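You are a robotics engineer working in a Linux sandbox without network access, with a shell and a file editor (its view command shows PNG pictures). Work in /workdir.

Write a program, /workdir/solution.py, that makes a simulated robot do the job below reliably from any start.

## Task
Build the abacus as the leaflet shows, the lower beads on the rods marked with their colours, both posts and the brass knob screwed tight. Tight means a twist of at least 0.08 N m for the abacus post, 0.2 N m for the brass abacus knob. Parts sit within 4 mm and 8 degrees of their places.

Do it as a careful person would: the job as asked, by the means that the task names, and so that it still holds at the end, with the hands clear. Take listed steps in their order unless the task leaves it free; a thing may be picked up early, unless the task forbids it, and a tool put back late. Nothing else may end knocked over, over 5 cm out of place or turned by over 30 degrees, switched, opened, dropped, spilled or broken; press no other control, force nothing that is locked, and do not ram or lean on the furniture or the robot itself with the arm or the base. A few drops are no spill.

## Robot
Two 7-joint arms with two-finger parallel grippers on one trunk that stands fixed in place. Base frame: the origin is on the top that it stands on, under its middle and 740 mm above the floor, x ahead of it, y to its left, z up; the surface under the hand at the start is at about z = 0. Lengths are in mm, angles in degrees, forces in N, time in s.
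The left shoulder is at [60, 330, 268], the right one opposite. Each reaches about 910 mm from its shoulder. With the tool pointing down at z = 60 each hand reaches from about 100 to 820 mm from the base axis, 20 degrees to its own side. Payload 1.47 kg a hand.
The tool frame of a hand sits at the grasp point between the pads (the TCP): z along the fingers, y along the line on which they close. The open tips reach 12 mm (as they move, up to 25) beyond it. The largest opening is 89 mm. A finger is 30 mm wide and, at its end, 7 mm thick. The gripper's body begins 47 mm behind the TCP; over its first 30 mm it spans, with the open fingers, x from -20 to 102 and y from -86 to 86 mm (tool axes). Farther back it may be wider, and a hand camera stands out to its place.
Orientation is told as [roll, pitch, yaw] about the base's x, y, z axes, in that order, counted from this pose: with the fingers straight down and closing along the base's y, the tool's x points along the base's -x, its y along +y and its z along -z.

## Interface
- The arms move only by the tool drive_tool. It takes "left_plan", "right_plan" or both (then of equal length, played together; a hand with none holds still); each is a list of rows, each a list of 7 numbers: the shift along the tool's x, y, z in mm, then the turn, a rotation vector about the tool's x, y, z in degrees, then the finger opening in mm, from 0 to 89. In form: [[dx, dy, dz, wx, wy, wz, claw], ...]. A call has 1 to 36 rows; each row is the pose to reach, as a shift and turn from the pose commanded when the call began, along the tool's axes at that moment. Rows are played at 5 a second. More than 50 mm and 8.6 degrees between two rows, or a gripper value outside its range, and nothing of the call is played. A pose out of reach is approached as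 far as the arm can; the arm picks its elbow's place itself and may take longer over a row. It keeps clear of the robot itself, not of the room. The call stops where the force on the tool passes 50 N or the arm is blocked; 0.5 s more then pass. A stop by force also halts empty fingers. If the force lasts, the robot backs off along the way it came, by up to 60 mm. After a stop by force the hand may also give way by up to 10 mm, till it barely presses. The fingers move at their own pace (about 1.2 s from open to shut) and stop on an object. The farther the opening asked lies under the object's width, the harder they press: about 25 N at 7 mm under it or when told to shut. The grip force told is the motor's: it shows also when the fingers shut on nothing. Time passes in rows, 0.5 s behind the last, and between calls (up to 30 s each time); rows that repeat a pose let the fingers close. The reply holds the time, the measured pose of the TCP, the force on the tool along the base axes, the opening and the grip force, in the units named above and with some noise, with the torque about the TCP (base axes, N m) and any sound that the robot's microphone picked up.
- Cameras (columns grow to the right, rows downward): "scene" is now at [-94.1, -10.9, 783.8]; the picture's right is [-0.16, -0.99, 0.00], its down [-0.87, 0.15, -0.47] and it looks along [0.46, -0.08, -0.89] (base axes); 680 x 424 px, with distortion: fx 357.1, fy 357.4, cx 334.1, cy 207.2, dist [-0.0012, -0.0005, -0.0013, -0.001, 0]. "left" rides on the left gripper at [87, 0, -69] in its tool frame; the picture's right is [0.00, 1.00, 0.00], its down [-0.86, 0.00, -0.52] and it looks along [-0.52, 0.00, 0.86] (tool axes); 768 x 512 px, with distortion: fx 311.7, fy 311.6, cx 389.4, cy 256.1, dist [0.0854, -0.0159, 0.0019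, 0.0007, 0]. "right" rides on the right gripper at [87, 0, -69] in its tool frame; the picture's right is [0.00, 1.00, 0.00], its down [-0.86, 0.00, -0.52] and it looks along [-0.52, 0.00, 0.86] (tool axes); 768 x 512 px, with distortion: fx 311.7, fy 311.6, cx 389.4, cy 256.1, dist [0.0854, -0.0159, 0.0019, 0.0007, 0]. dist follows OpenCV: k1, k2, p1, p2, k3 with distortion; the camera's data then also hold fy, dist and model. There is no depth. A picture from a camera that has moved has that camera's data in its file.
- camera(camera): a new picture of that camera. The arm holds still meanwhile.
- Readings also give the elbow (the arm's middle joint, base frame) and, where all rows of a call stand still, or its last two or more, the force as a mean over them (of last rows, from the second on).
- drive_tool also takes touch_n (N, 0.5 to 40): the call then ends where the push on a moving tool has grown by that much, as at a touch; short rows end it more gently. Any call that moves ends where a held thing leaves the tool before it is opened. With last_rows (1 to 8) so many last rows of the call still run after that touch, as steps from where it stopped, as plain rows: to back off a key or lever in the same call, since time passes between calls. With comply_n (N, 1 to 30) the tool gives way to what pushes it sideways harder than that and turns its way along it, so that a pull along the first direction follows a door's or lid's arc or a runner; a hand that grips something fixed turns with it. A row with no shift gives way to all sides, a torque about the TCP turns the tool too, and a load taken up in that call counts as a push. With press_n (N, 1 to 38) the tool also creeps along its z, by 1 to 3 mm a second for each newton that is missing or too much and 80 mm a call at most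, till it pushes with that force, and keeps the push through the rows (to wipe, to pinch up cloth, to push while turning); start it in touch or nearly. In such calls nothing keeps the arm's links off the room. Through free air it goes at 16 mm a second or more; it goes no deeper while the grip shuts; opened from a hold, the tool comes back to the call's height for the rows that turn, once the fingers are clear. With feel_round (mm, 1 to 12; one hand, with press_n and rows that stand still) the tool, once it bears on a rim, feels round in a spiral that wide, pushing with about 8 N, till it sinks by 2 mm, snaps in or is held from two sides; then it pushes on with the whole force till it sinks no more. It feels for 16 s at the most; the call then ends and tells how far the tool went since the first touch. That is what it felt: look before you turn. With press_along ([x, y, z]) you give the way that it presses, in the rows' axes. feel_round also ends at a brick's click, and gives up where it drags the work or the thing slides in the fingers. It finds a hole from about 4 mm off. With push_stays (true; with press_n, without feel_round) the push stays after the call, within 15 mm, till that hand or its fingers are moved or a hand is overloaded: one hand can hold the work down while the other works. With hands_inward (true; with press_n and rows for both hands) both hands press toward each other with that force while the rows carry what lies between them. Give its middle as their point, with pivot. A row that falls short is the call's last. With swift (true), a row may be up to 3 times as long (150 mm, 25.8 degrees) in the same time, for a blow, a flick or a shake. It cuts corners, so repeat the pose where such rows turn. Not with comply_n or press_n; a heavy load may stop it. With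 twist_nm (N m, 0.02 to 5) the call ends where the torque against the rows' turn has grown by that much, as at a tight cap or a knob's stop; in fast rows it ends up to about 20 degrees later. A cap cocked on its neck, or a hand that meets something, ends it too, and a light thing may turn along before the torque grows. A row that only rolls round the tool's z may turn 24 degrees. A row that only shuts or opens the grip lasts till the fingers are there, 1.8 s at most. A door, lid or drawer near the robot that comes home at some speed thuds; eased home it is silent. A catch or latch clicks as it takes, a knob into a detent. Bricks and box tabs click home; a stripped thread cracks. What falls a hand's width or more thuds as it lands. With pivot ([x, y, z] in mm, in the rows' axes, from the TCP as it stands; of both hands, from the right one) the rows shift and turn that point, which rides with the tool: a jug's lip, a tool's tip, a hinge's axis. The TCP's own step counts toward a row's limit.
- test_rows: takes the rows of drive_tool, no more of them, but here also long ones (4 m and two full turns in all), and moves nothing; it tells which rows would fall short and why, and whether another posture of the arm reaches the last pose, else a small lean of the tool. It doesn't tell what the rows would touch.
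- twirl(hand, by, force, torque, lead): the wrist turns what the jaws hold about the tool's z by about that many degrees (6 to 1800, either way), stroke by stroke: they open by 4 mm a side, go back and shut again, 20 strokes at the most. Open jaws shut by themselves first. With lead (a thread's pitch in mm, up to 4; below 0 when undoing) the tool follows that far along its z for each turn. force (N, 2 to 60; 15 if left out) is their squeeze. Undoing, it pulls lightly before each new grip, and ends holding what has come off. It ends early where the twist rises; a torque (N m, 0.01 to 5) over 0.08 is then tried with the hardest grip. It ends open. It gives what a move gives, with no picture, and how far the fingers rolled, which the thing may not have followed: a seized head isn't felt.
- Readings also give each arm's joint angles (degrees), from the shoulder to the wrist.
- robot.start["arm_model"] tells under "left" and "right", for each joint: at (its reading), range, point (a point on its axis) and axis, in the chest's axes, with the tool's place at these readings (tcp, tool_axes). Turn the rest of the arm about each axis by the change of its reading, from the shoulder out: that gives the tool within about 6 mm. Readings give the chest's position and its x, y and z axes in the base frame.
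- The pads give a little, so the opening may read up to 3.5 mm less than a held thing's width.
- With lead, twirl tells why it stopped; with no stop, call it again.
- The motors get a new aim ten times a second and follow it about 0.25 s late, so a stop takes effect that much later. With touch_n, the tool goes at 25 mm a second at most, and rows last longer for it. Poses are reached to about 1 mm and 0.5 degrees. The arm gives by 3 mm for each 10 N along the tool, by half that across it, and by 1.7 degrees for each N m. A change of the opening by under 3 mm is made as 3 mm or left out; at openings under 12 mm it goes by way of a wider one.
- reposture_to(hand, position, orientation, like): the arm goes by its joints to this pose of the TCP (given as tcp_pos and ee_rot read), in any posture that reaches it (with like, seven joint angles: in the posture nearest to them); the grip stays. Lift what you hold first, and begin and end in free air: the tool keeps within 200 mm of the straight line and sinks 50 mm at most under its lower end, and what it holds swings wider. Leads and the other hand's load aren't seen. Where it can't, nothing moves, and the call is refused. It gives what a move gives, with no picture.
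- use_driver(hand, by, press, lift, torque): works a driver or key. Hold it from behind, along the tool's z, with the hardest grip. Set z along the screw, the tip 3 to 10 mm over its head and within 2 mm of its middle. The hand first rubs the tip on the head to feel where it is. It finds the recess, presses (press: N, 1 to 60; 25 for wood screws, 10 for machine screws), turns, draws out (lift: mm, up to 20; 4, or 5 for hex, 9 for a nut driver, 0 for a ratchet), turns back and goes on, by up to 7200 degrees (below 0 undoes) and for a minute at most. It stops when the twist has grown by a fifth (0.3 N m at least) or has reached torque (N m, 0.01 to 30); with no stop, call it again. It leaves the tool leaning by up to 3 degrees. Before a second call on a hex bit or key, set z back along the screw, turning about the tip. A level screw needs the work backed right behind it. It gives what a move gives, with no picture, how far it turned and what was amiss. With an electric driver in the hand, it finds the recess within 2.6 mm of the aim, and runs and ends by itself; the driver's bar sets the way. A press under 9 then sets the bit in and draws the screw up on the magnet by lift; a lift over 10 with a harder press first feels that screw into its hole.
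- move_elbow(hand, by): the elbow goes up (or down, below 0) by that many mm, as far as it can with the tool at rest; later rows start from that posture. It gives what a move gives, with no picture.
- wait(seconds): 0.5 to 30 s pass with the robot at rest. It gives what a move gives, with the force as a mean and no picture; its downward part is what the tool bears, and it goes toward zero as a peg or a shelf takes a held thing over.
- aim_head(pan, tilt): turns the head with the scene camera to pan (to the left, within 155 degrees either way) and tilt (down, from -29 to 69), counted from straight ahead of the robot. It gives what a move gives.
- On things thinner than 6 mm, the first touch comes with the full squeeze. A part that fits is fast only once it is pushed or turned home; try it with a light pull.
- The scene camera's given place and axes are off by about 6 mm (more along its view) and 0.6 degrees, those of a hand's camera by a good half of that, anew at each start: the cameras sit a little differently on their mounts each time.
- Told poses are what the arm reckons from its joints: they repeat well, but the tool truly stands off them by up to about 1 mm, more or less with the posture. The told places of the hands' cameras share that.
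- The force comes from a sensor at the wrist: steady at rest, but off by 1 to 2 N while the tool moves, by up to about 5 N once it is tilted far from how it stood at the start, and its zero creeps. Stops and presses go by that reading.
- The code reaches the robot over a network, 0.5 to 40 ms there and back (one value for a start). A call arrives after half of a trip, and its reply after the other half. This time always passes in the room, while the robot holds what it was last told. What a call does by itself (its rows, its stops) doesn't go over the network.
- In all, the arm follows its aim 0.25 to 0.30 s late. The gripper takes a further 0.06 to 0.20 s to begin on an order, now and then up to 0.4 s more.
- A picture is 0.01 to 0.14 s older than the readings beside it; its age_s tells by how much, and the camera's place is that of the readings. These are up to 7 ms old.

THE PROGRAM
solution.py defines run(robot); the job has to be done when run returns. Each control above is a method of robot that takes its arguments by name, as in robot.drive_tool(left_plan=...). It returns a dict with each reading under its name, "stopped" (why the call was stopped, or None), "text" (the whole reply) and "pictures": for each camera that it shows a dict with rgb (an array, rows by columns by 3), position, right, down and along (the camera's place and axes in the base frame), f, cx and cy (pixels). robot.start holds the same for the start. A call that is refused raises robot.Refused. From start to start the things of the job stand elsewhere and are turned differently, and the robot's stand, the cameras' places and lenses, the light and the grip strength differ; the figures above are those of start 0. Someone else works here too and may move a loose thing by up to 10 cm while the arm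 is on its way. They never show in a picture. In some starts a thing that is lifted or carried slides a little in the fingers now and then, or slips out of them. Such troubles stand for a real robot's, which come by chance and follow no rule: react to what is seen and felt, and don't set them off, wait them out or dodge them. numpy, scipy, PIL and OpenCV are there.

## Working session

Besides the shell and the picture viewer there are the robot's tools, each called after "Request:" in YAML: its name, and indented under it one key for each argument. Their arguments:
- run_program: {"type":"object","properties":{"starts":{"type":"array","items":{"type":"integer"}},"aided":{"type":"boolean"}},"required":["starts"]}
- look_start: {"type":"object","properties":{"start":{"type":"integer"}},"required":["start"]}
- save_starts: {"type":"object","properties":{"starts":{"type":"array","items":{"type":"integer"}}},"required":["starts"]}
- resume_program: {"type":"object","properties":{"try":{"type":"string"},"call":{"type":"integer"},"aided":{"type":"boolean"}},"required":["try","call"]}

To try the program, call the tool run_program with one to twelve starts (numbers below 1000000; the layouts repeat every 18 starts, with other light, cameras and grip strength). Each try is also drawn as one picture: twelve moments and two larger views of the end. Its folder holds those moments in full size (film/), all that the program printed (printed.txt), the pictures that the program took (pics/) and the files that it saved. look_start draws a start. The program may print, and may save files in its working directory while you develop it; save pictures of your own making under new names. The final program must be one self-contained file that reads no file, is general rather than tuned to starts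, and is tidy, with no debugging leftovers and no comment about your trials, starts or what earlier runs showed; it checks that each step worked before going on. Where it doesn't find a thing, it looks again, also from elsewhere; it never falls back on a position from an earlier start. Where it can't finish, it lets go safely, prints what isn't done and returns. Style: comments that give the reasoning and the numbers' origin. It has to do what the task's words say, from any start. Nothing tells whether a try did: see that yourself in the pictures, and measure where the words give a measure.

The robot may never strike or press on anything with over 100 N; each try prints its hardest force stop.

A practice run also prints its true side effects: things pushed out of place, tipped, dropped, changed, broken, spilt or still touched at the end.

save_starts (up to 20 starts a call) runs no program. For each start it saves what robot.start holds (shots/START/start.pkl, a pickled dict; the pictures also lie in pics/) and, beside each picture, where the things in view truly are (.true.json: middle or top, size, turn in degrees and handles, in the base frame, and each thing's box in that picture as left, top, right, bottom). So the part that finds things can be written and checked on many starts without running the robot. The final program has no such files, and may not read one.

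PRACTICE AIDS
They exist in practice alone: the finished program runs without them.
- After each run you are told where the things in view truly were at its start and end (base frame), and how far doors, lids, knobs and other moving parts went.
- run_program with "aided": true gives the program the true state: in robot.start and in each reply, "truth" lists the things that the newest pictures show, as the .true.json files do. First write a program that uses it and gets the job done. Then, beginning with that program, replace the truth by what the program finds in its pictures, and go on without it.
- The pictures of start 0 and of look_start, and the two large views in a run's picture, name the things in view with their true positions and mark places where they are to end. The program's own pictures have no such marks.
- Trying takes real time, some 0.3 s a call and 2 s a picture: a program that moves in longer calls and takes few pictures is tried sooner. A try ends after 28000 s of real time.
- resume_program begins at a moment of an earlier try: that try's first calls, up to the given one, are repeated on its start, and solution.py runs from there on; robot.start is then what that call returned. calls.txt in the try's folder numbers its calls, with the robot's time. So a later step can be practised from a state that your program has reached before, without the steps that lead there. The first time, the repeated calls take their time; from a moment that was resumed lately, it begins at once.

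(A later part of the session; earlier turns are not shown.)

```bash
cd /workdir; wc -l src/*.py; cat mk.sh; cat src/a_geom.py src/b_vision.py
```

```text
  150 src/a_geom.py
  117 src/b2_parts.py
  243 src/b_vision.py
  243 src/c2_bench.py
  120 src/c_arm.py
  290 src/d_hand.py
  640 src/e_job.py
 1803 total
#!/bin/bash
# mk.sh dev | final
cd /workdir
python3 - <<'P'
parts=[open(f'src/{n}.py').read().strip('\n') for n in 'a_geom b_vision b2_parts c_arm c2_bench d_hand e_job'.split()]
open('solution.py','w').write('\n\n\n'.join(parts)+'\n')
P
[ "$1" = dev ] && cat dev/logwrap.py $2 >> solution.py
python3 -c "import ast;ast.parse(open('solution.py').read())"; wc -l solution.py
"""Builds the toy abacus: two posts, twelve lower beads, the beam, three red beads, the rail, the knob.

Every part is found in a survey, measured from close by, gripped, measured again in the fingers
against the base, lowered with a touch guard and looked at once it is in place.  Units: mm, degrees, N.
"""
import contextlib
import copy
import functools
import itertools
from collections import Counter, namedtuple

import cv2
import numpy as np
from scipy.spatial.transform import Rotation

# ---------------------------------------------------------------------------------- geometry

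DOWN = np.diag([-1., 1., -1.])      # the tool's axes at orientation [0, 0, 0]
UP = np.array([0., 0., 1.])


def rot(x=0., y=0., z=0.):
    return Rotation.from_rotvec([x, y, z], degrees=True).as_matrix()


def orthonormal(m):
    u, _, v = np.linalg.svd(np.array(m, float))
    return u @ v


def norm(v):
    return np.linalg.norm(v, axis=-1)


def ramp(x, lo, hi):
    """0 at lo, 1 at hi, linear between."""
    return np.clip((x - lo) / (hi - lo), 0, 1)


class Pose:
    """A place p and axes R (columns).  pose @ pose composes, pose(points) transforms."""

    def __init__(self, p=(0, 0, 0), R=np.eye(3)):
        self.p, self.R = np.array(p, float), R

    def __matmul__(self, other):
        return Pose(self(other.p), self.R @ other.R)

    def __call__(self, points):
        return np.asarray(points, float) @ self.R.T + self.p

    def inv(self):
        return Pose(-self.R.T @ self.p, self.R.T)

    def moved(self, shift):
        return Pose(self.p + shift, self.R)

    def nudged(self, step):
        """Shifted and turned by six numbers in its own axes."""
        return self @ Pose(step[:3], rot(*step[3:]))

    def step_to(self, other):
        """The six numbers that nudge this pose into the other."""
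        way = self.inv() @ other
        return np.r_[way.p, Rotation.from_matrix(way.R).as_rotvec(degrees=True)]

    def near(self, other, distance, angle):
        step = self.step_to(other)
        return norm(step[:3]) < distance and norm(step[3:]) < angle

    def carry(self, balls):
        """Transforms balls, given as rows of x, y, z and radius."""
        return np.c_[self(balls[:, :3]), balls[:, 3]]

    @property
    def yaw(self):
        return np.degrees(np.arctan2(self.R[1, 0], self.R[0, 0]))

    @property
    def tilt(self):
        return np.degrees(np.arccos(np.clip(self.R[2, 2], -1, 1)))


def flat(x, y, yaw=0., z=0.):
    return Pose([x, y, z], rot(z=yaw))


def block(length, width, z0, z1, x=0., y=0., corner=0.):
    """An upright prism over a rectangle with round corners: pose, half sizes, corner radius."""
    return Pose([x, y, (z0 + z1) / 2]), np.array([length, width, z1 - z0]) / 2, corner


def drum(diameter, z0, z1, x=0., y=0.):
    return block(diameter, diameter, z0, z1, x, y, diameter / 2)


def corners(prism):
    pose, half, r = prism
    a = np.radians(np.arange(7.5, 360, 15))
    way = np.stack([np.cos(a), np.sin(a)], 1)
    xy = np.sign(way) * (half[:2] - r) + r * way
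    return pose(np.vstack([np.c_[xy, np.full(len(a), z)] for z in (-half[2], half[2])]))


def balls_round(prisms):
    """A row of balls along each prism's longest side that about encloses it."""
    rows = []
    for pose, half, corner in prisms:
        long = half.argmax()
        radius = half[:2].max() + 1.5 if corner else norm(np.delete(half, long)) + 1
        end = max(half[long] - radius / 2, 0) if half[long] > radius else 0
        centres = np.outer(np.linspace(-end, end, int(2 * end / max(radius, 10)) + 1), np.eye(3)[long])
        rows.append(pose.carry(np.c_[centres, np.full(len(centres), radius)]))
    return np.vstack(rows)


def rim_distance(xy, half, r):
    """Signed distance to a rectangle with round corners."""
    d = np.abs(xy) - half + np.asarray(r)[..., None]
    return norm(np.maximum(d, 0)) + np.minimum(d.max(-1), 0) - r


class Solids:
    """Prisms to keep clear of, each with the margin that it asks for."""

    def __init__(self, items=()):
        self.items = list(items)

    def add(self, pose, prisms, margin):
        self.items += [(pose @ own, half, r, margin) for own, half, r in prisms]
        return self

    def distance(self, points):
        """Distance of each point to the nearest prism, less its margin."""
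        points = np.asarray(points, np.float32)
        best = np.full(points.shape[:-1], 1e3, np.float32)
        for pose, half, r, margin in self.items:
            local = np.abs((points - pose.p.astype(np.float32)) @ pose.R.astype(np.float32))
            near = (local < half + margin + 120).all(-1)     # no ball of the robot is this large
            if near.any():
                local = local[near]
                d = np.stack([rim_distance(local[:, :2], half[:2], r), local[:, 2] - half[2]], -1)
                d = norm(np.maximum(d, 0)) + np.minimum(d.max(-1), 0) - margin
                best[near] = np.minimum(best[near], d)
        return best

    def hide(self, eye, point):
        """Whether the line of sight from the eye to the point meets a prism."""
        return self.distance(np.linspace(point, eye, int(norm(eye - point) / 4) + 2)).min() < 0

# ------------------------------------------------------------------------------------ vision

# The hand's camera in the tool's axes (columns: the picture's right, down and along).
MOUNT = Pose([87, 0, -69], np.array([[0, -.855, -.5186], [1, 0, 0], [0, -.5186, .855]]))
# Until the table's rim is found, only what lies in easy reach before the robot is taken for table.
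NEAR_TABLE = flat(330, 0), np.array([330., 400.])


class View:
    """A picture with its lens and place, and maps of how much each pixel looks like each material."""

    def __init__(self, picture, table, robot, pose=None, error=12.):
        """robot: balls that hide the room.  error: how far the camera may stand off its told place."""
        self.focal = np.array([picture['f'], picture.get('fy', picture['f'])])
        self.middle = np.array([picture['cx'], picture['cy']])
        self.dist = np.array(picture.get('dist', np.zeros(5)), float)
        self.pose = pose or Pose(picture['position'], orthonormal([picture[k] for k in ('right', 'down', 'along')]).T)
        self.error = error
        self.soft = cv2.GaussianBlur(picture['rgb'].astype(np.float32), (0, 0), .7)
        height, width = self.soft.shape[:2]
        self.grid = np.stack(np.meshgrid(np.arange(1.5, width, 4), np.arange(1.5, height, 4)), -1)
        self.free = self.uncovered(robot)
        self.cover = np.full((height, width), -1e3, np.float32)     # what lies below this height is hidden
        self.tones = self.grade(self.table_colour(*table))

    def uncovered(self, balls):
        """A map that is 0 where one of the balls (x, y, z, radius) is in the way, else 1."""
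        centres, radii = (balls[:, :3] - self.pose.p).astype(np.float32), balls[:, 3].astype(np.float32)
        along = self.rays(self.grid).astype(np.float32) @ centres.T
        covered = ((along > 0) & ((centres ** 2).sum(1) - along ** 2 < radii ** 2)).any(-1)
        return cv2.resize(1 - covered.astype(np.float32), self.soft.shape[1::-1])

    def behind(self, parts):
        """The same view, knowing that these parts (kind, pose) hide what lies lower than they do."""
        view = copy.copy(self)
        for kind, pose in parts:
            for points in (pose(corners(prism)) for prism in SHAPES[kind].prisms):
                hull = cv2.convexHull(self.project(points).astype(np.int32))
                layer = cv2.fillConvexPoly(np.full_like(self.cover, -1e3), hull, points[:, 2].min() + 2)
                view.cover = np.maximum(view.cover, cv2.dilate(layer, np.ones((7, 7), np.uint8)))
        return view

    def table_colour(self, pose, half):
        rays = self.rays(self.grid)
        ground = self.pose.p + rays * (self.pose.p[2] / np.maximum(-rays[..., 2:], 1e-3))
        wood = self.sample(self.soft, self.grid)
        on_table = (np.abs(pose.inv()(ground)[..., :2]) < half).all(-1) & (self.sample(self.free, self.grid) > .9)
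        warm = (wood[..., 0] > 1.25 * wood[..., 2]) & (wood.sum(-1) > 120)
        if (on_table & warm).sum() > 200:
            warm &= on_table
        return np.median(wood[warm], 0) if warm.any() else np.float32([160, 130, 85])

    def grade(self, wood):
        """The light's colour and the exposure drop out when a pixel is compared with the table."""
        red, green, blue = cv2.split(np.log((self.soft + 8) / (wood + 8)))
        light = (red + green) / 2
        u = red - green
        v = blue - green - .16 * light      # the table's shadows are yellower by this slope
        tones = {'red': ramp(u, .35, .7),
                 'green': ramp(u, -.2, -.45) * ramp(v, .45, .25),
                 'blue': ramp(v, .45, .75) * ramp(u, -.15, -.35)}
        plain = 1 - np.maximum(np.maximum(tones['red'], tones['green']), tones['blue'])
        tones['yellow'] = ramp(v, -.1, -.28) * ramp(light, -1.6, -1.1) * plain
        tones['white'] = ramp(v, .08, .2) * ramp(light, -.55, -.25) * plain
        tones['dark'] = ramp(v - light, .8, 1.3) * plain
        tones['bright'] = 1 - tones['dark']
        tones['dim'] = ramp(light, -.3, -1.)
        tones['black'] = np.maximum(tones['dark'], ramp(v, .14, .26) * plain)   # gloss turns it grey
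        tones['table'] = np.clip(plain - tones['yellow'] - tones['white'] - tones['dark'], 0, 1)
        tones['top'] = tones['table'] * ramp(light, -.9, -.2)       # the panelling is darker wood
        return tones

    def rays(self, pixels):
        lens = np.array([[self.focal[0], 0, self.middle[0]], [0, self.focal[1], self.middle[1]], [0, 0, 1]])
        xy = cv2.undistortPoints(pixels.reshape(-1, 1, 2), lens, self.dist).reshape(pixels.shape)
        rays = np.concatenate([xy, np.ones_like(xy[..., :1])], -1) @ self.pose.R.T
        return rays / norm(rays)[..., None]

    def project(self, points, camera=None):
        """Pixels of points; what lies behind or far aside lands outside the picture."""
        q = (camera or self.pose).inv()(points)
        depth = np.maximum(q[..., 2], 1)
        x, y = q[..., 0] / depth, q[..., 1] / depth
        r = np.minimum(x * x + y * y, 3.5)
        k1, k2, p1, p2, k3 = self.dist
        gain = 1 + r * (k1 + r * (k2 + r * k3))
        return np.stack([x * gain + 2 * p1 * x * y + p2 * (r + 2 * x * x),
                         y * gain + 2 * p2 * x * y + p1 * (r + 2 * y * y)], -1).clip(-9, 9) * self.focal + self.middle

    @staticmethod
    def sample(image, pixels):
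        return cv2.remap(image, np.atleast_3d(pixels).astype(np.float32), None, cv2.INTER_LINEAR)

    def outline(self, vertices, pose):
        """Points (in the part's axes) round the outline of a convex piece, their pixels and outward normals."""
        q = (self.pose.inv() @ pose)(vertices)
        if q[:, 2].min() < 15:
            return np.zeros((0, 3)), np.zeros((0, 2)), np.zeros((0, 2))
        plane = q[:, :2] / q[:, 2:] * self.focal
        hull = cv2.convexHull(plane.astype(np.float32), returnPoints=False)[:, 0]
        after = np.roll(hull, -1)
        side = plane[after] - plane[hull]
        ends = np.cumsum(norm(side))
        at = np.arange(1, ends[-1], np.clip(ends[-1] / 40, 1.5, 5))
        k = np.searchsorted(ends, at)
        share = 1 - (ends[k] - at) / norm(side)[k]
        points = vertices[hull[k]] + share[:, None] * (vertices[after[k]] - vertices[hull[k]])
        return points, self.project(pose(points)), side[k][:, ::-1] * [1, -1] / norm(side)[k, None]

    def edges(self, pixels, normals, tone, reach):
        """Where, along each normal, the material ends: offsets in pixels, and their weights."""
        steps = np.arange(-reach - 2, reach + 2.1, .5)
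        at = pixels[:, None] + steps[:, None] * normals[:, None]
        # The colour's slope places an edge without bias; the tone, if given, says which edge is meant.
        colour = self.sample(self.soft, at)
        score = norm(colour[:, 5:-3] - colour[:, 3:-5]) * (1 - .4 * (steps[4:-4] / reach) ** 2)
        gate = np.ones_like(score)
        if tone:
            material = self.sample(self.tones[tone], at)
            gate = ramp(material[:, :-8] - material[:, 8:], .1, .55)
        score *= gate
        each, k = np.arange(len(score)), score[:, 1:-1].argmax(1) + 1
        a, b, c = (score[each, k + j] for j in (-1, 0, 1))
        peak = (b >= a) & (b >= c) & (b > 3)
        offsets = steps[4 + k] + .25 * peak * (c - a) / np.maximum(2 * b - a - c, 1e-6)
        return offsets, peak * gate[each, k] * np.minimum(b / 10, 1)

    def level_support(self, pieces, pose):
        """The share of the outline's level stretches that lie on an edge."""
        found, total = 0, 1e-6
        for vertices, tone in pieces:
            _, pixels, normals = self.outline(vertices, pose)
            if len(pixels):
                offsets, weights = self.edges(pixels, normals, tone, 3)
                found += normals[:, 1] ** 2 @ (weights * (np.abs(offsets) < 1.5))
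                total += (normals[:, 1] ** 2).sum()
        return found / total

    def shows_hole(self, point):
        """Whether a level face has a hole about here: a spot far darker than all of a ring of 6.5 round it."""
        spots = point + np.array([(x, y, 0) for x in range(-4, 5) for y in range(-4, 5)])
        ring = np.array([6.5 * rot(z=angle)[0] for angle in range(0, 360, 30)])
        light = self.soft.sum(-1)
        rims = self.sample(light, self.project(spots[:, None] + ring)).min(1)
        return (self.sample(light, self.project(spots)[None])[0] < .45 * rims).any()

    def shows(self, pixels, heights):
        return (self.sample(self.free, pixels[None])[0] > .99) & (self.sample(self.cover, pixels[None])[0] < heights)


def fit(pieces, pose, views, free, reach=6, mount=None):
    """Lays a part's outlines on the edges in the views.

    pieces: (vertices, tone) of convex pieces.  free: how far the pose may be off, along and about
    its own axes (0: fixed).  mount: the same for the camera, where that is to be calibrated too.
    Returns the pose, the share of the visible outline that found its edge, and the camera's correction.
    """
    spread = np.r_[free, np.zeros(6) if mount is None else mount]
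    active = np.flatnonzero(spread)
    told = [view.pose for view in views]
    x, support = np.zeros(12), 0.
    for radius in (reach, max(reach / 2, 2.5), 2.5, 2):
        marks, visible, total = [], 0, 0
        for view, camera in zip(views, told):
            view.pose = camera.nudged(x[6:])
            part, found = pose.nudged(x[:6]), []
            for vertices, tone in pieces:
                points, pixels, normals = view.outline(vertices, part)
                total += len(points)
                if len(points):
                    offsets, weights = view.edges(pixels, normals, tone, radius)
                    seen = view.shows(pixels, part(points)[:, 2] + 1)
                    visible += seen.sum()
                    edges = np.c_[points, normals, (pixels * normals).sum(1) + offsets, weights]
                    found.append(edges[seen & (weights > 0)])
            view.pose = camera
            marks.append(np.vstack(found + [np.zeros((0, 7))]))
        weights = np.concatenate([m[:, 6] for m in marks])
        if len(weights) < 8:
            return pose, 0., np.zeros(6)

        def misses(x):
            part = pose.nudged(x[:6])
            return np.concatenate([(view.project(part(m[:, :3]), camera.nudged(x[6:])) * m[:, 3:5]).sum(1) - m[:, 5]
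                                   for view, camera, m in zip(views, told, marks)])

        miss = misses(x)
        if len(active):
            J = np.stack([(misses(x + .02 * np.eye(12)[k]) - miss) / .02 for k in active], 1)
            step = np.zeros(len(active))
            for scale in (radius, radius / 2, radius / 4, radius / 4):      # stray edges fade out step by step
                w = weights / (1 + ((miss + J @ step) / scale) ** 2) ** 2
                step = -np.linalg.solve(J.T * w @ J + np.diag(spread[active] ** -2),
                                        J.T * w @ miss + x[active] / spread[active] ** 2)
            x[active] += step
            miss = miss + J @ step
        support = weights[np.abs(miss) < 1.2].sum() / max(visible, total / 2)
    return pose.nudged(x[:6]), support, x[6:]


def best_fit(pieces, starts, views, free, reach):
    """The pose and support of the best of the fits from several starts."""
    return max((fit(pieces, start, views, free, reach)[:2] for start in starts), key=lambda pair: pair[1])



def fit_resting(pieces, pose, height, view, free, reach):
    """Slides a part along the line of sight until it rests at this height, and fits it there in level axes."""
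    vertices = pose(np.vstack([piece for piece, _ in pieces]))
    level = Pose((vertices.min(0) + vertices.max(0)) / 2, rot(z=pose.yaw))
    own, sight = level.inv() @ pose, view.pose.p - level.p
    level = level.moved((height - vertices[:, 2].min()) * sight / sight[2])
    level, support, _ = fit([(own(piece), tone) for piece, tone in pieces], level, [view], free, reach)
    return level @ own, support


def scan(view, tone, stencil, centre, span, cell, yaws=(0,), least=.4):
    """Places on the table where a footprint is filled with a tone and its surroundings are not.

    stencil: length, width and corner radius of the footprint, and the heights at which it is looked for.
    Returns (score, pose) pairs, the best first.
    """
    length, width, corner, heights = stencil
    half = np.array([length, width]) / 2
    pad = int((norm(half - corner) + corner) / cell) + 7
    xs, ys = (c + cell * np.arange(-int(s / cell) - pad, int(s / cell) + pad + 1) for c, s in zip(centre, span))
    ground = np.stack(np.meshgrid(xs, ys, [0.], indexing='ij'), -1)[:, :, 0]
    shown = view.free * view.tones[tone]
    filled = np.mean([view.sample(shown, view.project(ground + z * UP)) for z in heights], 0)
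    if filled.max() < least:
        return []
    around = cell * np.stack(np.meshgrid(*[np.arange(-pad, pad + 1)] * 2, indexing='ij'), -1)
    scores = []
    for yaw in yaws:
        d = rim_distance(around @ rot(z=yaw)[:2, :2], half, corner)
        inside, outside = d < -2.5, (d > 2 * cell) & (d < 5 * cell)
        kernel = (inside / inside.sum() - outside / outside.sum()).astype(np.float32)
        scores.append(cv2.filter2D(filled, -1, kernel)[pad:-pad, pad:-pad])
    best, turn = np.max(scores, 0), np.argmax(scores, 0)
    size = 2 * int(max(width, 30) / 2 / cell) + 1
    peaks = np.argwhere((best > least) & (best == cv2.dilate(best, np.ones((size, size), np.uint8))))
    found = [(float(best[i, j]), flat(xs[i + pad], ys[j + pad], yaws[turn[i, j]])) for i, j in peaks]
    return sorted(found, key=lambda pair: -pair[0])
```

```bash
cd /workdir; cat src/b2_parts.py
```

```text
# ------------------------------------------------------------------------------------- parts
# All sizes were measured in calibrated pictures.  A part's axes sit at the middle of its
# underside, x along its length.

def lathe(*profile, x=0.):
    """Vertices of a turned piece from (diameter, height) pairs."""
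    return np.vstack([corners(drum(d, z, z, x))[:24] for d, z in profile])


def rings(*profile, x=0.):
    """Creases and rims as pieces without a tone, from (diameter, height) pairs."""
    return [(lathe(ring, x=x), None) for ring in profile]


class Shape(namedtuple('Shape', 'prisms silhouette lines tone stencil width hold')):
    """prisms: its bulk.  silhouette, lines: the pieces for a first and for a final fit.
    tone, stencil: what scan looks for.  width: what the fingers close on.
    hold: height of the TCP over its underside when it is gripped.
    """

    @property
    def long(self):
        return self.stencil[0] > self.stencil[1]

    def fit(self, pose, views, free, reach):
        """The silhouette draws the part in; shadow and gloss blur it, so rims and holes have the last word."""
        caught = fit(self.silhouette, pose, views, free, reach)[0]
        starts = [caught, pose]
        if self.long and free[1] > 3:       # a bar's shadow can pass for one of its sides
            starts += [caught @ flat(0, y) for y in (-3, 3, -6, 6)] + [fit(self.lines, pose, views, free, reach)[0]]
        return best_fit(self.lines, starts, views, free, 3)


RODS, POST_HOLES = (-44, 0, 44), (-81, 81)
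ROD_TIPS = (192, 206, 192)
STRIP_TOP, BEAM_SEAT, RAIL_SEAT, KNOB_SEAT = 32, 130, 180, 194
POST_SEAT = 21          # underside of a post's stud when it is screwed home
POST_IN_STAND = 9
BEAD_HEIGHT, KNOB_HEIGHT = 20, 17
LOW_HOLD = 26.5         # the finger tips then clear the table by 2 mm
COLOURS = ('green', 'yellow', 'blue', 'red')
BARS = ('beam', 'rail')


def bar(width, height, tone, holes):
    prism = block(190, width, 0, height)
    lines = [(corners(prism), None)] + [ring for x, d in holes for ring in rings((d, height), x=x)]
    return Shape([prism], [(corners(prism), tone)], lines, tone, (190, width, 0, [height - 4]), width, LOW_HOLD)


def bead(colour):
    silhouette = [(lathe((18, 0), (36, 6), (36, 14), (18, 20)), colour)]
    return Shape([drum(36, 0, 20)], silhouette, silhouette + rings((36, 14), (18, 20), (10.3, 20)),
                 colour, (36, 36, 18, [10]), 36, LOW_HOLD)


KNOB_WALL = [(lathe((27.4, 4), (27.4, 16)), 'yellow')]
POST_SHAFT = [(lathe((16, 11), (16, 109)), 'dim'), (lathe((10, 109), (10, 159)), 'dim')]
POST_LINES = POST_SHAFT + rings((16, 109)) + [(lathe((5.6, 159), (5.6, 164), (2, 170)), None)]   # seen in the fingers
SHAPES = {colour: bead(colour) for colour in COLOURS}
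SHAPES['beam'] = bar(26, 12, 'white', [(x, 7) for x in RODS] + [(x, 11) for x in POST_HOLES])
SHAPES['rail'] = bar(30, 14, 'dark', [(x, 7) for x in RODS + POST_HOLES])
SHAPES['knob'] = Shape([drum(28, 0, 16)], KNOB_WALL, KNOB_WALL + rings((27.4, 16)),
                       'yellow', (27, 27, 13.5, [10]), 27.5, LOW_HOLD)
SHAPES['post'] = Shape([drum(6, 0, 11), drum(16, 11, 109), drum(10, 109, 170)], POST_SHAFT, POST_SHAFT,
                       'dark', (16, 16, 8, range(25, 165, 18)), 10, 159)
# A post that has slipped from the fingers comes to lie on its shaft; here x points to its tip.
FALLEN = Pose([-85, 0, 8], rot(y=90))
FALLEN_LINES = [(FALLEN(vertices), None)
                for vertices, _ in [*POST_SHAFT, POST_LINES[-1], (lathe((6, 0), (6, 11)), None)]]
SHAPES['fallen'] = Shape([block(170, 16, 0, 16)], [(vertices, 'dark') for vertices, _ in FALLEN_LINES[:2]],
                         FALLEN_LINES, 'dark', (156, 14, 0, [8]), 16, LOW_HOLD)


class Tumble(namedtuple('Tumble', 'shape turns free margin')):
    """How a part may lie after a fall.  turns: about its middle, to start a fit from.  free: as for fit.
    margin: with that freedom even a flat part finds a fit that is better by so much.
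    """

    def fit(self, pose, view, reach):
        shape, fits = self.shape, []
        middle = Pose(shape.stencil[3][0] * UP)
        for turn, lift in itertools.product(self.turns, (0, 17)):       # it may lie on other parts, 12 to 20 high
            found = pose @ middle @ Pose(R=turn) @ middle.inv()
            found = fit_resting(shape.silhouette, found, lift, view, [*self.free[:3], 0, 0, 0], reach)[0]
            for radius in (reach / 2 + 2, 3, 3):
                eye = (found @ middle).inv()(view.pose.p)
                lines = shape.lines if abs(eye[2]) > .35 * norm(eye) else shape.silhouette      # edge-on no rim shows
                found, support = fit_resting(lines, found, lift, view, self.free, radius)
            fits.append((found, support - .07 * bool(lift)))        # from afar the height hardly shows
        return max(fits, key=lambda pair: pair[1])


LEANING = [rot()] + [rot(z=yaw) @ rot(y=tilt) for yaw in range(0, 360, 45) for tilt in (35, 65, 90)]
PITCHED = [rot(y=tilt) for tilt in (0, -7, 7, -14, 14)]
KNOB_BODY = [(lathe((17.7, 0), (27.4, 6), (27.4, 16), (2, 18)), 'yellow')]
TUMBLES = {kind: Tumble(SHAPES[kind], LEANING, [6, 6, .5, 15, 15, 15], .2) for kind in COLOURS}
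TUMBLES.update({kind: Tumble(SHAPES[kind], PITCHED + [rot(x=90), rot(x=-90)], [8, 8, .5, 0, 3, 6], .12) for kind in BARS})
TUMBLES['fallen'] = Tumble(SHAPES['fallen'], PITCHED, [8, 8, .5, 0, 3, 6], .12)
TUMBLES['knob'] = Tumble(SHAPES['knob']._replace(silhouette=KNOB_BODY, lines=KNOB_BODY),
                         [rot(z=yaw) @ rot(y=90) for yaw in range(0, 360, 30)], [6, 6, .5, 0, 0, 15], .05)

LABELS = [block(34.4, 20.4, 16.2, 16.2, x, -29) for x in RODS]
PLATE_PIECES = [(corners(block(219, 89, 0, 14.3, corner=12)), 'black')] + [(corners(x), 'bright') for x in LABELS]
# Rods and holes are faint, so they only refine a fit; the rods reach up close to the camera.
ROD_PIECES = ([(lathe((6.1, STRIP_TOP), (6.1, 185.5), (1.5, 192), x=x), None) for x in RODS[::2]]
              + [(lathe((6, STRIP_TOP), (6, 204), (4, 206)), None)]
              + [(lathe((7.1, STRIP_TOP), x=x), None) for x in POST_HOLES])
BASE_PRISMS = ([block(220, 90, 0, 16, corner=12), block(190, 30, 16, STRIP_TOP)]
               + [drum(6, STRIP_TOP, tip, x) for x, tip in zip(RODS, ROD_TIPS)])

TABLE_HALF = np.array([440., 650.])
# The leaflet is an A3 sheet that leans back by 30 degrees from its lower edge.
LEAFLET = (Pose([74, 0, 129], rot(y=30)), np.array([.5, 210, 148.5]), 0.)
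ON_TABLE = [8, 8, 0, 0, 0, 6]       # a part that lies flat may only shift and turn
```

```bash
cd /workdir; cat src/c2_bench.py
```

```text
# ------------------------------------------------------------------------- what stands where

class Part:
    def __init__(self, kind, pose, error=1., evidence=0.):
        self.kind, self.shape, self.pose = kind, SHAPES[kind], pose
        self.error, self.evidence = error, evidence
        self.votes = Counter({kind: evidence / error})      # what the views took it for; sharp ones count more

    @property
    def upright(self):
        """Its pose in the axes in which it is mounted."""
        return self.pose @ FALLEN if self.kind == 'fallen' else self.pose

    @property
    def attitude(self):
        """What decides its grips: its kind, unless a round part has come to rest otherwise than flat."""
        if self.shape.long or self.pose.tilt < 12:
            return self.kind
        return 'askew' if self.pose.tilt < 170 else 'upturned'

    @property
    def level(self):
        """The axes in which it is gripped.  A round part that leans does so about their y."""
        if self.shape.long:
            return self.pose
        x, y, z = self.pose(10 * UP)
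        lean = np.degrees(np.arctan2(*self.pose.R[1::-1, 2])) if self.attitude == 'askew' else 0
        return flat(x, y, lean, max(z - 10, 0))

    def is_like(self, other):
        """Whether one could be taken for the other: gloss turns the black rail as white as the beam."""
        return self.shape.tone == other.shape.tone or {self.kind, other.kind} == set(BARS)


def find_sheet(views, sheet, tone, xs, ys, band):
    """The place of a large flat rectangle, by the tone just inside and just outside its rim."""
    own, half, _ = sheet
    a = np.arange(0, 2 * np.pi, .1)
    way = np.zeros((len(a), 3))
    way[:, half > 1] = np.clip(1.5 * np.stack([np.cos(a), np.sin(a)], 1), -1, 1)
    grid = np.stack(np.meshgrid(xs, ys, [0.]), -1).reshape(-1, 1, 3)
    score = 0
    for view in views:
        inner, outer = (view.project(grid + own(way * (half + k * band))) for k in (-1, 1))
        contrast = view.sample(view.tones[tone], inner) - view.sample(view.tones[tone], outer)
        score = score + (contrast * view.sample(view.free, inner) * view.sample(view.free, outer)).mean(1)
    if score.max() < .15 * len(views):
        return None
    return fit([(corners(sheet), tone)], Pose(grid[score.argmax(), 0]), views, [20, 20, 0, 0, 0, 2], 8)[0]


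class Bench:
    """The room and the parts, as last seen."""

    def __init__(self, shoulders):
        self.shoulders = shoulders
        self.table = NEAR_TABLE
        self.leaflet = self.base = self.stand = None
        self.loose = []         # parts on the table or in the stand
        self.built = []         # (kind, pose in the base's axes) of what is mounted
        self.mirages = []       # parts that a closer look did not bear out
        self.lost = set()       # kinds of which a part may have fallen

    def find_room(self, views):
        """Finds the table's top and the leaflet; returns whether both were seen."""
        top = find_sheet(views, block(*2 * TABLE_HALF, 0, 0), 'top',
                         np.arange(100, 520, 12), np.arange(-400, 400, 12), 25)
        if top is not None:
            self.table = top, TABLE_HALF
        leaflet = find_sheet(views, LEAFLET, 'white', np.arange(300, 800, 8), np.arange(-500, 500, 8), 12)
        self.leaflet = leaflet or self.leaflet
        return top is not None and leaflet is not None

    def trunk(self, margin):
        solids = Solids().add(Pose(), MAST, margin)
        for shoulder in self.shoulders:
            solids.add(flat(*shoulder[:2]), COLUMN, margin)
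        return solids

    def furniture(self, margin):
        solids = Solids()
        if self.leaflet is not None:
            own, half, _ = LEAFLET      # thickened backward, to take in its rear flap
            solids.add(self.leaflet, [(own @ Pose([50, 0, 0]), half + [50, 0, 0], 0.)], margin + 6)
        if self.stand is not None:
            solids.add(self.stand, [block(112, 42, 0, 20)], margin / 3)
        return solids

    def walls(self):
        """The panelling stands close behind the table; at the sides there is a gap of about 100."""
        if self.table is NEAR_TABLE:
            return Solids()
        pose, (x, y) = self.table
        return Solids().add(pose, [block(400, 4000, -50, 2000, x=x + 200)]
                            + [block(4000, 400, -50, 2000, y=side * (y + 285)) for side in (-1, 1)], 10)

    def abacus(self, margin):
        solids = Solids()
        if self.base is not None:
            solids.add(self.base, BASE_PRISMS, margin)
            for kind, seat in self.built:
                solids.add(self.base @ seat, SHAPES[kind].prisms, margin)
        return solids

    def obstacles(self, but=None, wide=0.):
        """All that the arm must clear in the room; wide adds to the margins of what is tall."""
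        solids = Solids(self.furniture(8 + wide).items + self.walls().items + self.abacus(3 + wide).items)
        for part in self.loose:
            if part is not but:
                solids.add(part.pose, part.shape.prisms, 1 + min(part.error, 4) + wide * (part.kind == 'post'))
        return solids

    def extent(self):
        return self.table[0].p[:2], self.table[1]

    def on_table(self, point, inset=0.):
        pose, half = self.table
        return (np.abs(pose.inv()(point)[..., :2]) < half - inset).all(-1)

    def fit_base(self, view, pose, reach):
        """The base's pose from one view, starting nearby, and how well that view bears it out."""
        view = view.behind((kind, pose @ seat) for kind, seat in self.built)
        caught, support, _ = fit(PLATE_PIECES, pose, [view], ON_TABLE, reach)
        bars = [[(seat(piece), None) for piece, _ in SHAPES[kind].lines] for kind, seat in self.built if kind in BARS]
        pose, whole = best_fit(sum(bars, PLATE_PIECES + ROD_PIECES), (caught, pose), [view], ON_TABLE, 3)
        if self.base is None:       # only the labels tell its ends apart
            return pose, (support + fit(PLATE_PIECES[1:], pose, [view], np.zeros(6), 2)[1]) / 2
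        if bars:                    # the upper one hides much of the rest, so it counts for half
            support = max(support, (whole + fit(bars[-1], pose, [view], np.zeros(6), 2)[1]) / 2)
        return pose, max(support, whole)

    def find_base(self, view):
        """Follows the base in a view, or searches the table for it; returns whether it was seen."""
        best = self.fit_base(view, self.base, 9) if self.base else (None, 0.)
        enough = best[1] + .1       # a new place must fit clearly better than the old one
        if best[1] < .8:            # even if it was pushed along its length, much of its outline still fits
            for _, pose in scan(view, 'black', (220, 90, 12, [12]), *self.extent(), 6, range(0, 180, 9), .2)[:3]:
                if self.on_table(pose.p) and self.trunk(0).distance(pose.p[None])[0] > 30:
                    for shift, turn in itertools.product((0, -9, 9), (0, 180)):
                        start = pose @ flat(shift, 0, turn)
                        if best[1] < .8 and (self.base is None or self.base.near(start, 200, 90)):
                            found = self.fit_base(view, start, 9)
                            best = found if found[1] > max(best[1], enough) else best
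        # A coarse view that only confirms the base leaves its finer measurement alone.
        if best[1] > .45 and not (self.base and view.error > 1 and self.base.near(best[0], view.error + 3, 4)):
            self.base = best[0]
        return best[1] > .45

    def label_colours(self, views):
        """Which colour is marked before each rod."""
        spots = np.stack(np.meshgrid(np.linspace(-15, 15, 7), np.linspace(-8, 8, 5), [0.]), -1).reshape(-1, 3)

        def shown(label, colour):
            return sum(v.sample(v.tones[colour], v.project((self.base @ label[0])(spots))[None]).mean() for v in views)
        return max(itertools.permutations(COLOURS[:3]), key=lambda order: sum(map(shown, LABELS, order)))

    def fit_part(self, view, kind, start, scale):
        """A loose part's pose and support.  scale: mm per pixel."""
        shape, reach = SHAPES[kind], max(3, (14 if kind == 'post' else 7) / scale)
        start = start.moved(POST_IN_STAND * UP * (kind == 'post'))
        pose, support = shape.fit(start, [view], ON_TABLE[:5] + [6 * shape.long], reach)
        if kind == 'post' or ('post' if kind == 'fallen' else kind) not in self.lost:
            return pose, support
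        if kind == 'knob' and view.shows_hole(pose(KNOB_HEIGHT * UP)):
            return pose @ Pose(KNOB_HEIGHT * UP, rot(y=180)), support
        askew, better = shape.fit_askew(start, view, reach)
        # With so much freedom even a flat part finds a fit that is better by up to .2.
        return (askew, better) if better > max(.65, support + .2) else (pose, support)

    def detect(self, view, kinds, centre, span, target=None):
        """The loose parts in a view, from a coarse scan that an outline fit then has to bear out."""
        screens = Solids(self.trunk(0).items + self.furniture(0).items + self.abacus(2).items[:2]
                         + self.abacus(2).items[len(BASE_PRISMS):])
        found = []
        for kind in kinds:
            shape = SHAPES[kind]
            long = shape.long
            starts = scan(view, shape.tone, shape.stencil, centre, span, 4.5 if long else 3,
                          range(0, 180, 6) if long else (0,), .3)[:10]
            if target is not None and target.kind == kind:      # gloss may hide it from the scan
                shifts = (0, -6, 6) if kind == 'post' else (0,)
                starts += [(.75, flat(*target.level.p[:2] + shift, target.pose.yaw))
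                           for shift in itertools.product(shifts, shifts)]
            if kind == 'fallen':        # the scan does not tell its ends apart
                starts = [(.7, pose @ flat(shift, 0, turn)) for score, pose in starts if score > .6
                          for shift in (0, -8, 8, -20, 20, -35, 35) for turn in (0, 180)]
            for score, pose in starts:
                middle = pose.p + np.mean(shape.stencil[3]) * UP
                way = middle - view.pose.p
                steep = -way[2] / norm(way)
                if steep < .33 or not self.on_table(pose.p, 30 if long else 10):
                    continue
                # What has fallen may lie on the base's plate, nearer to the camera.
                if screens.hide(view.pose.p, middle + (kind in self.lost - {'post'}) * 17 * way / way[2]):
                    continue
                scale = norm(way) / view.focal[0]
                pose, support = self.fit_part(view, kind, pose, scale)
                if kind in self.lost and screens.distance(pose([[0, 0, shape.stencil[3][0]]]))[0] < 4:
                    continue
                # Any long dark edge fits a lying post, so a new one needs more support.
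                doubtful = kind == 'fallen' and not (target and target.pose.near(pose, 8, 4))
                if support > (.68 if doubtful else .5) and support + score > (1.35 if kind in BARS else 1.15):
                    found.append(Part(kind, pose, view.error + scale / steep, support + score - 1))
        # One thing can pass for several of its tone; the best supported reading explains the others.
        parts = []
        for part in sorted(found, key=lambda part: -part.evidence):
            rivals = Solids()
            for other in parts:
                if other.is_like(part):
                    rivals.add(other.pose, other.shape.prisms, 1)
            middle = part.pose.p + np.mean(part.shape.stencil[3]) * UP
            if not rivals.hide(view.pose.p, middle) and rivals.distance(part.pose.p[None])[0] > 5:
                parts.append(part)
        return parts

    def observe(self, view, kinds, around=None, target=None):
        """Brings the loose parts up to date from a view; returns those that it shows."""
        shown = []
        for part in self.detect(view, kinds, *(self.extent() if around is None else (around[:2], (190, 190))), target):
            old = min((x for x in self.loose if x not in shown and x.is_like(part)),
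                      key=lambda x: norm(x.pose.p - part.pose.p), default=None)
            apart = norm(old.pose.p - part.pose.p) if old else np.inf
            if old is None or apart > 14 + part.error + old.error:
                if sum(x.is_like(part) and norm(x.pose.p - part.pose.p) < 30 for x in self.mirages) < 2:
                    self.loose.append(part)
                    shown.append(part)
                continue
            old.votes += part.votes
            sharper = part.error < 1.3 * old.error or apart > 2 * (part.error + old.error)
            if max(old.votes, key=old.votes.get) == part.kind and (sharper or part.kind != old.kind):
                old.kind, old.shape, old.pose, old.error = part.kind, part.shape, part.pose, part.error
            old.evidence += part.evidence
            shown.append(old)
        # A part is gone where its place shows bare table.
        for part in [x for x in self.loose if x not in shown and view.error < 6]:
            spots = np.array([(x, y, z) for x in (-5, 0, 5) for y in (-5, 0, 5) for z in part.shape.stencil[3]])
            bare = view.free * view.tones['top'] * (view.cover < 0)
            if view.sample(bare, view.project(part.pose(spots))[None]).mean() > .75:
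                self.loose.remove(part)
        for a, b in itertools.combinations([x.pose.p for x in self.loose if x.kind == 'post' and x.evidence > .5], 2):
            if abs(norm(a - b) - 60) < 8:       # the stand's holes are 60 apart
                self.stand = flat(*(a + b)[:2] / 2, np.degrees(np.arctan2(*(a - b)[1::-1])))
        return shown
```

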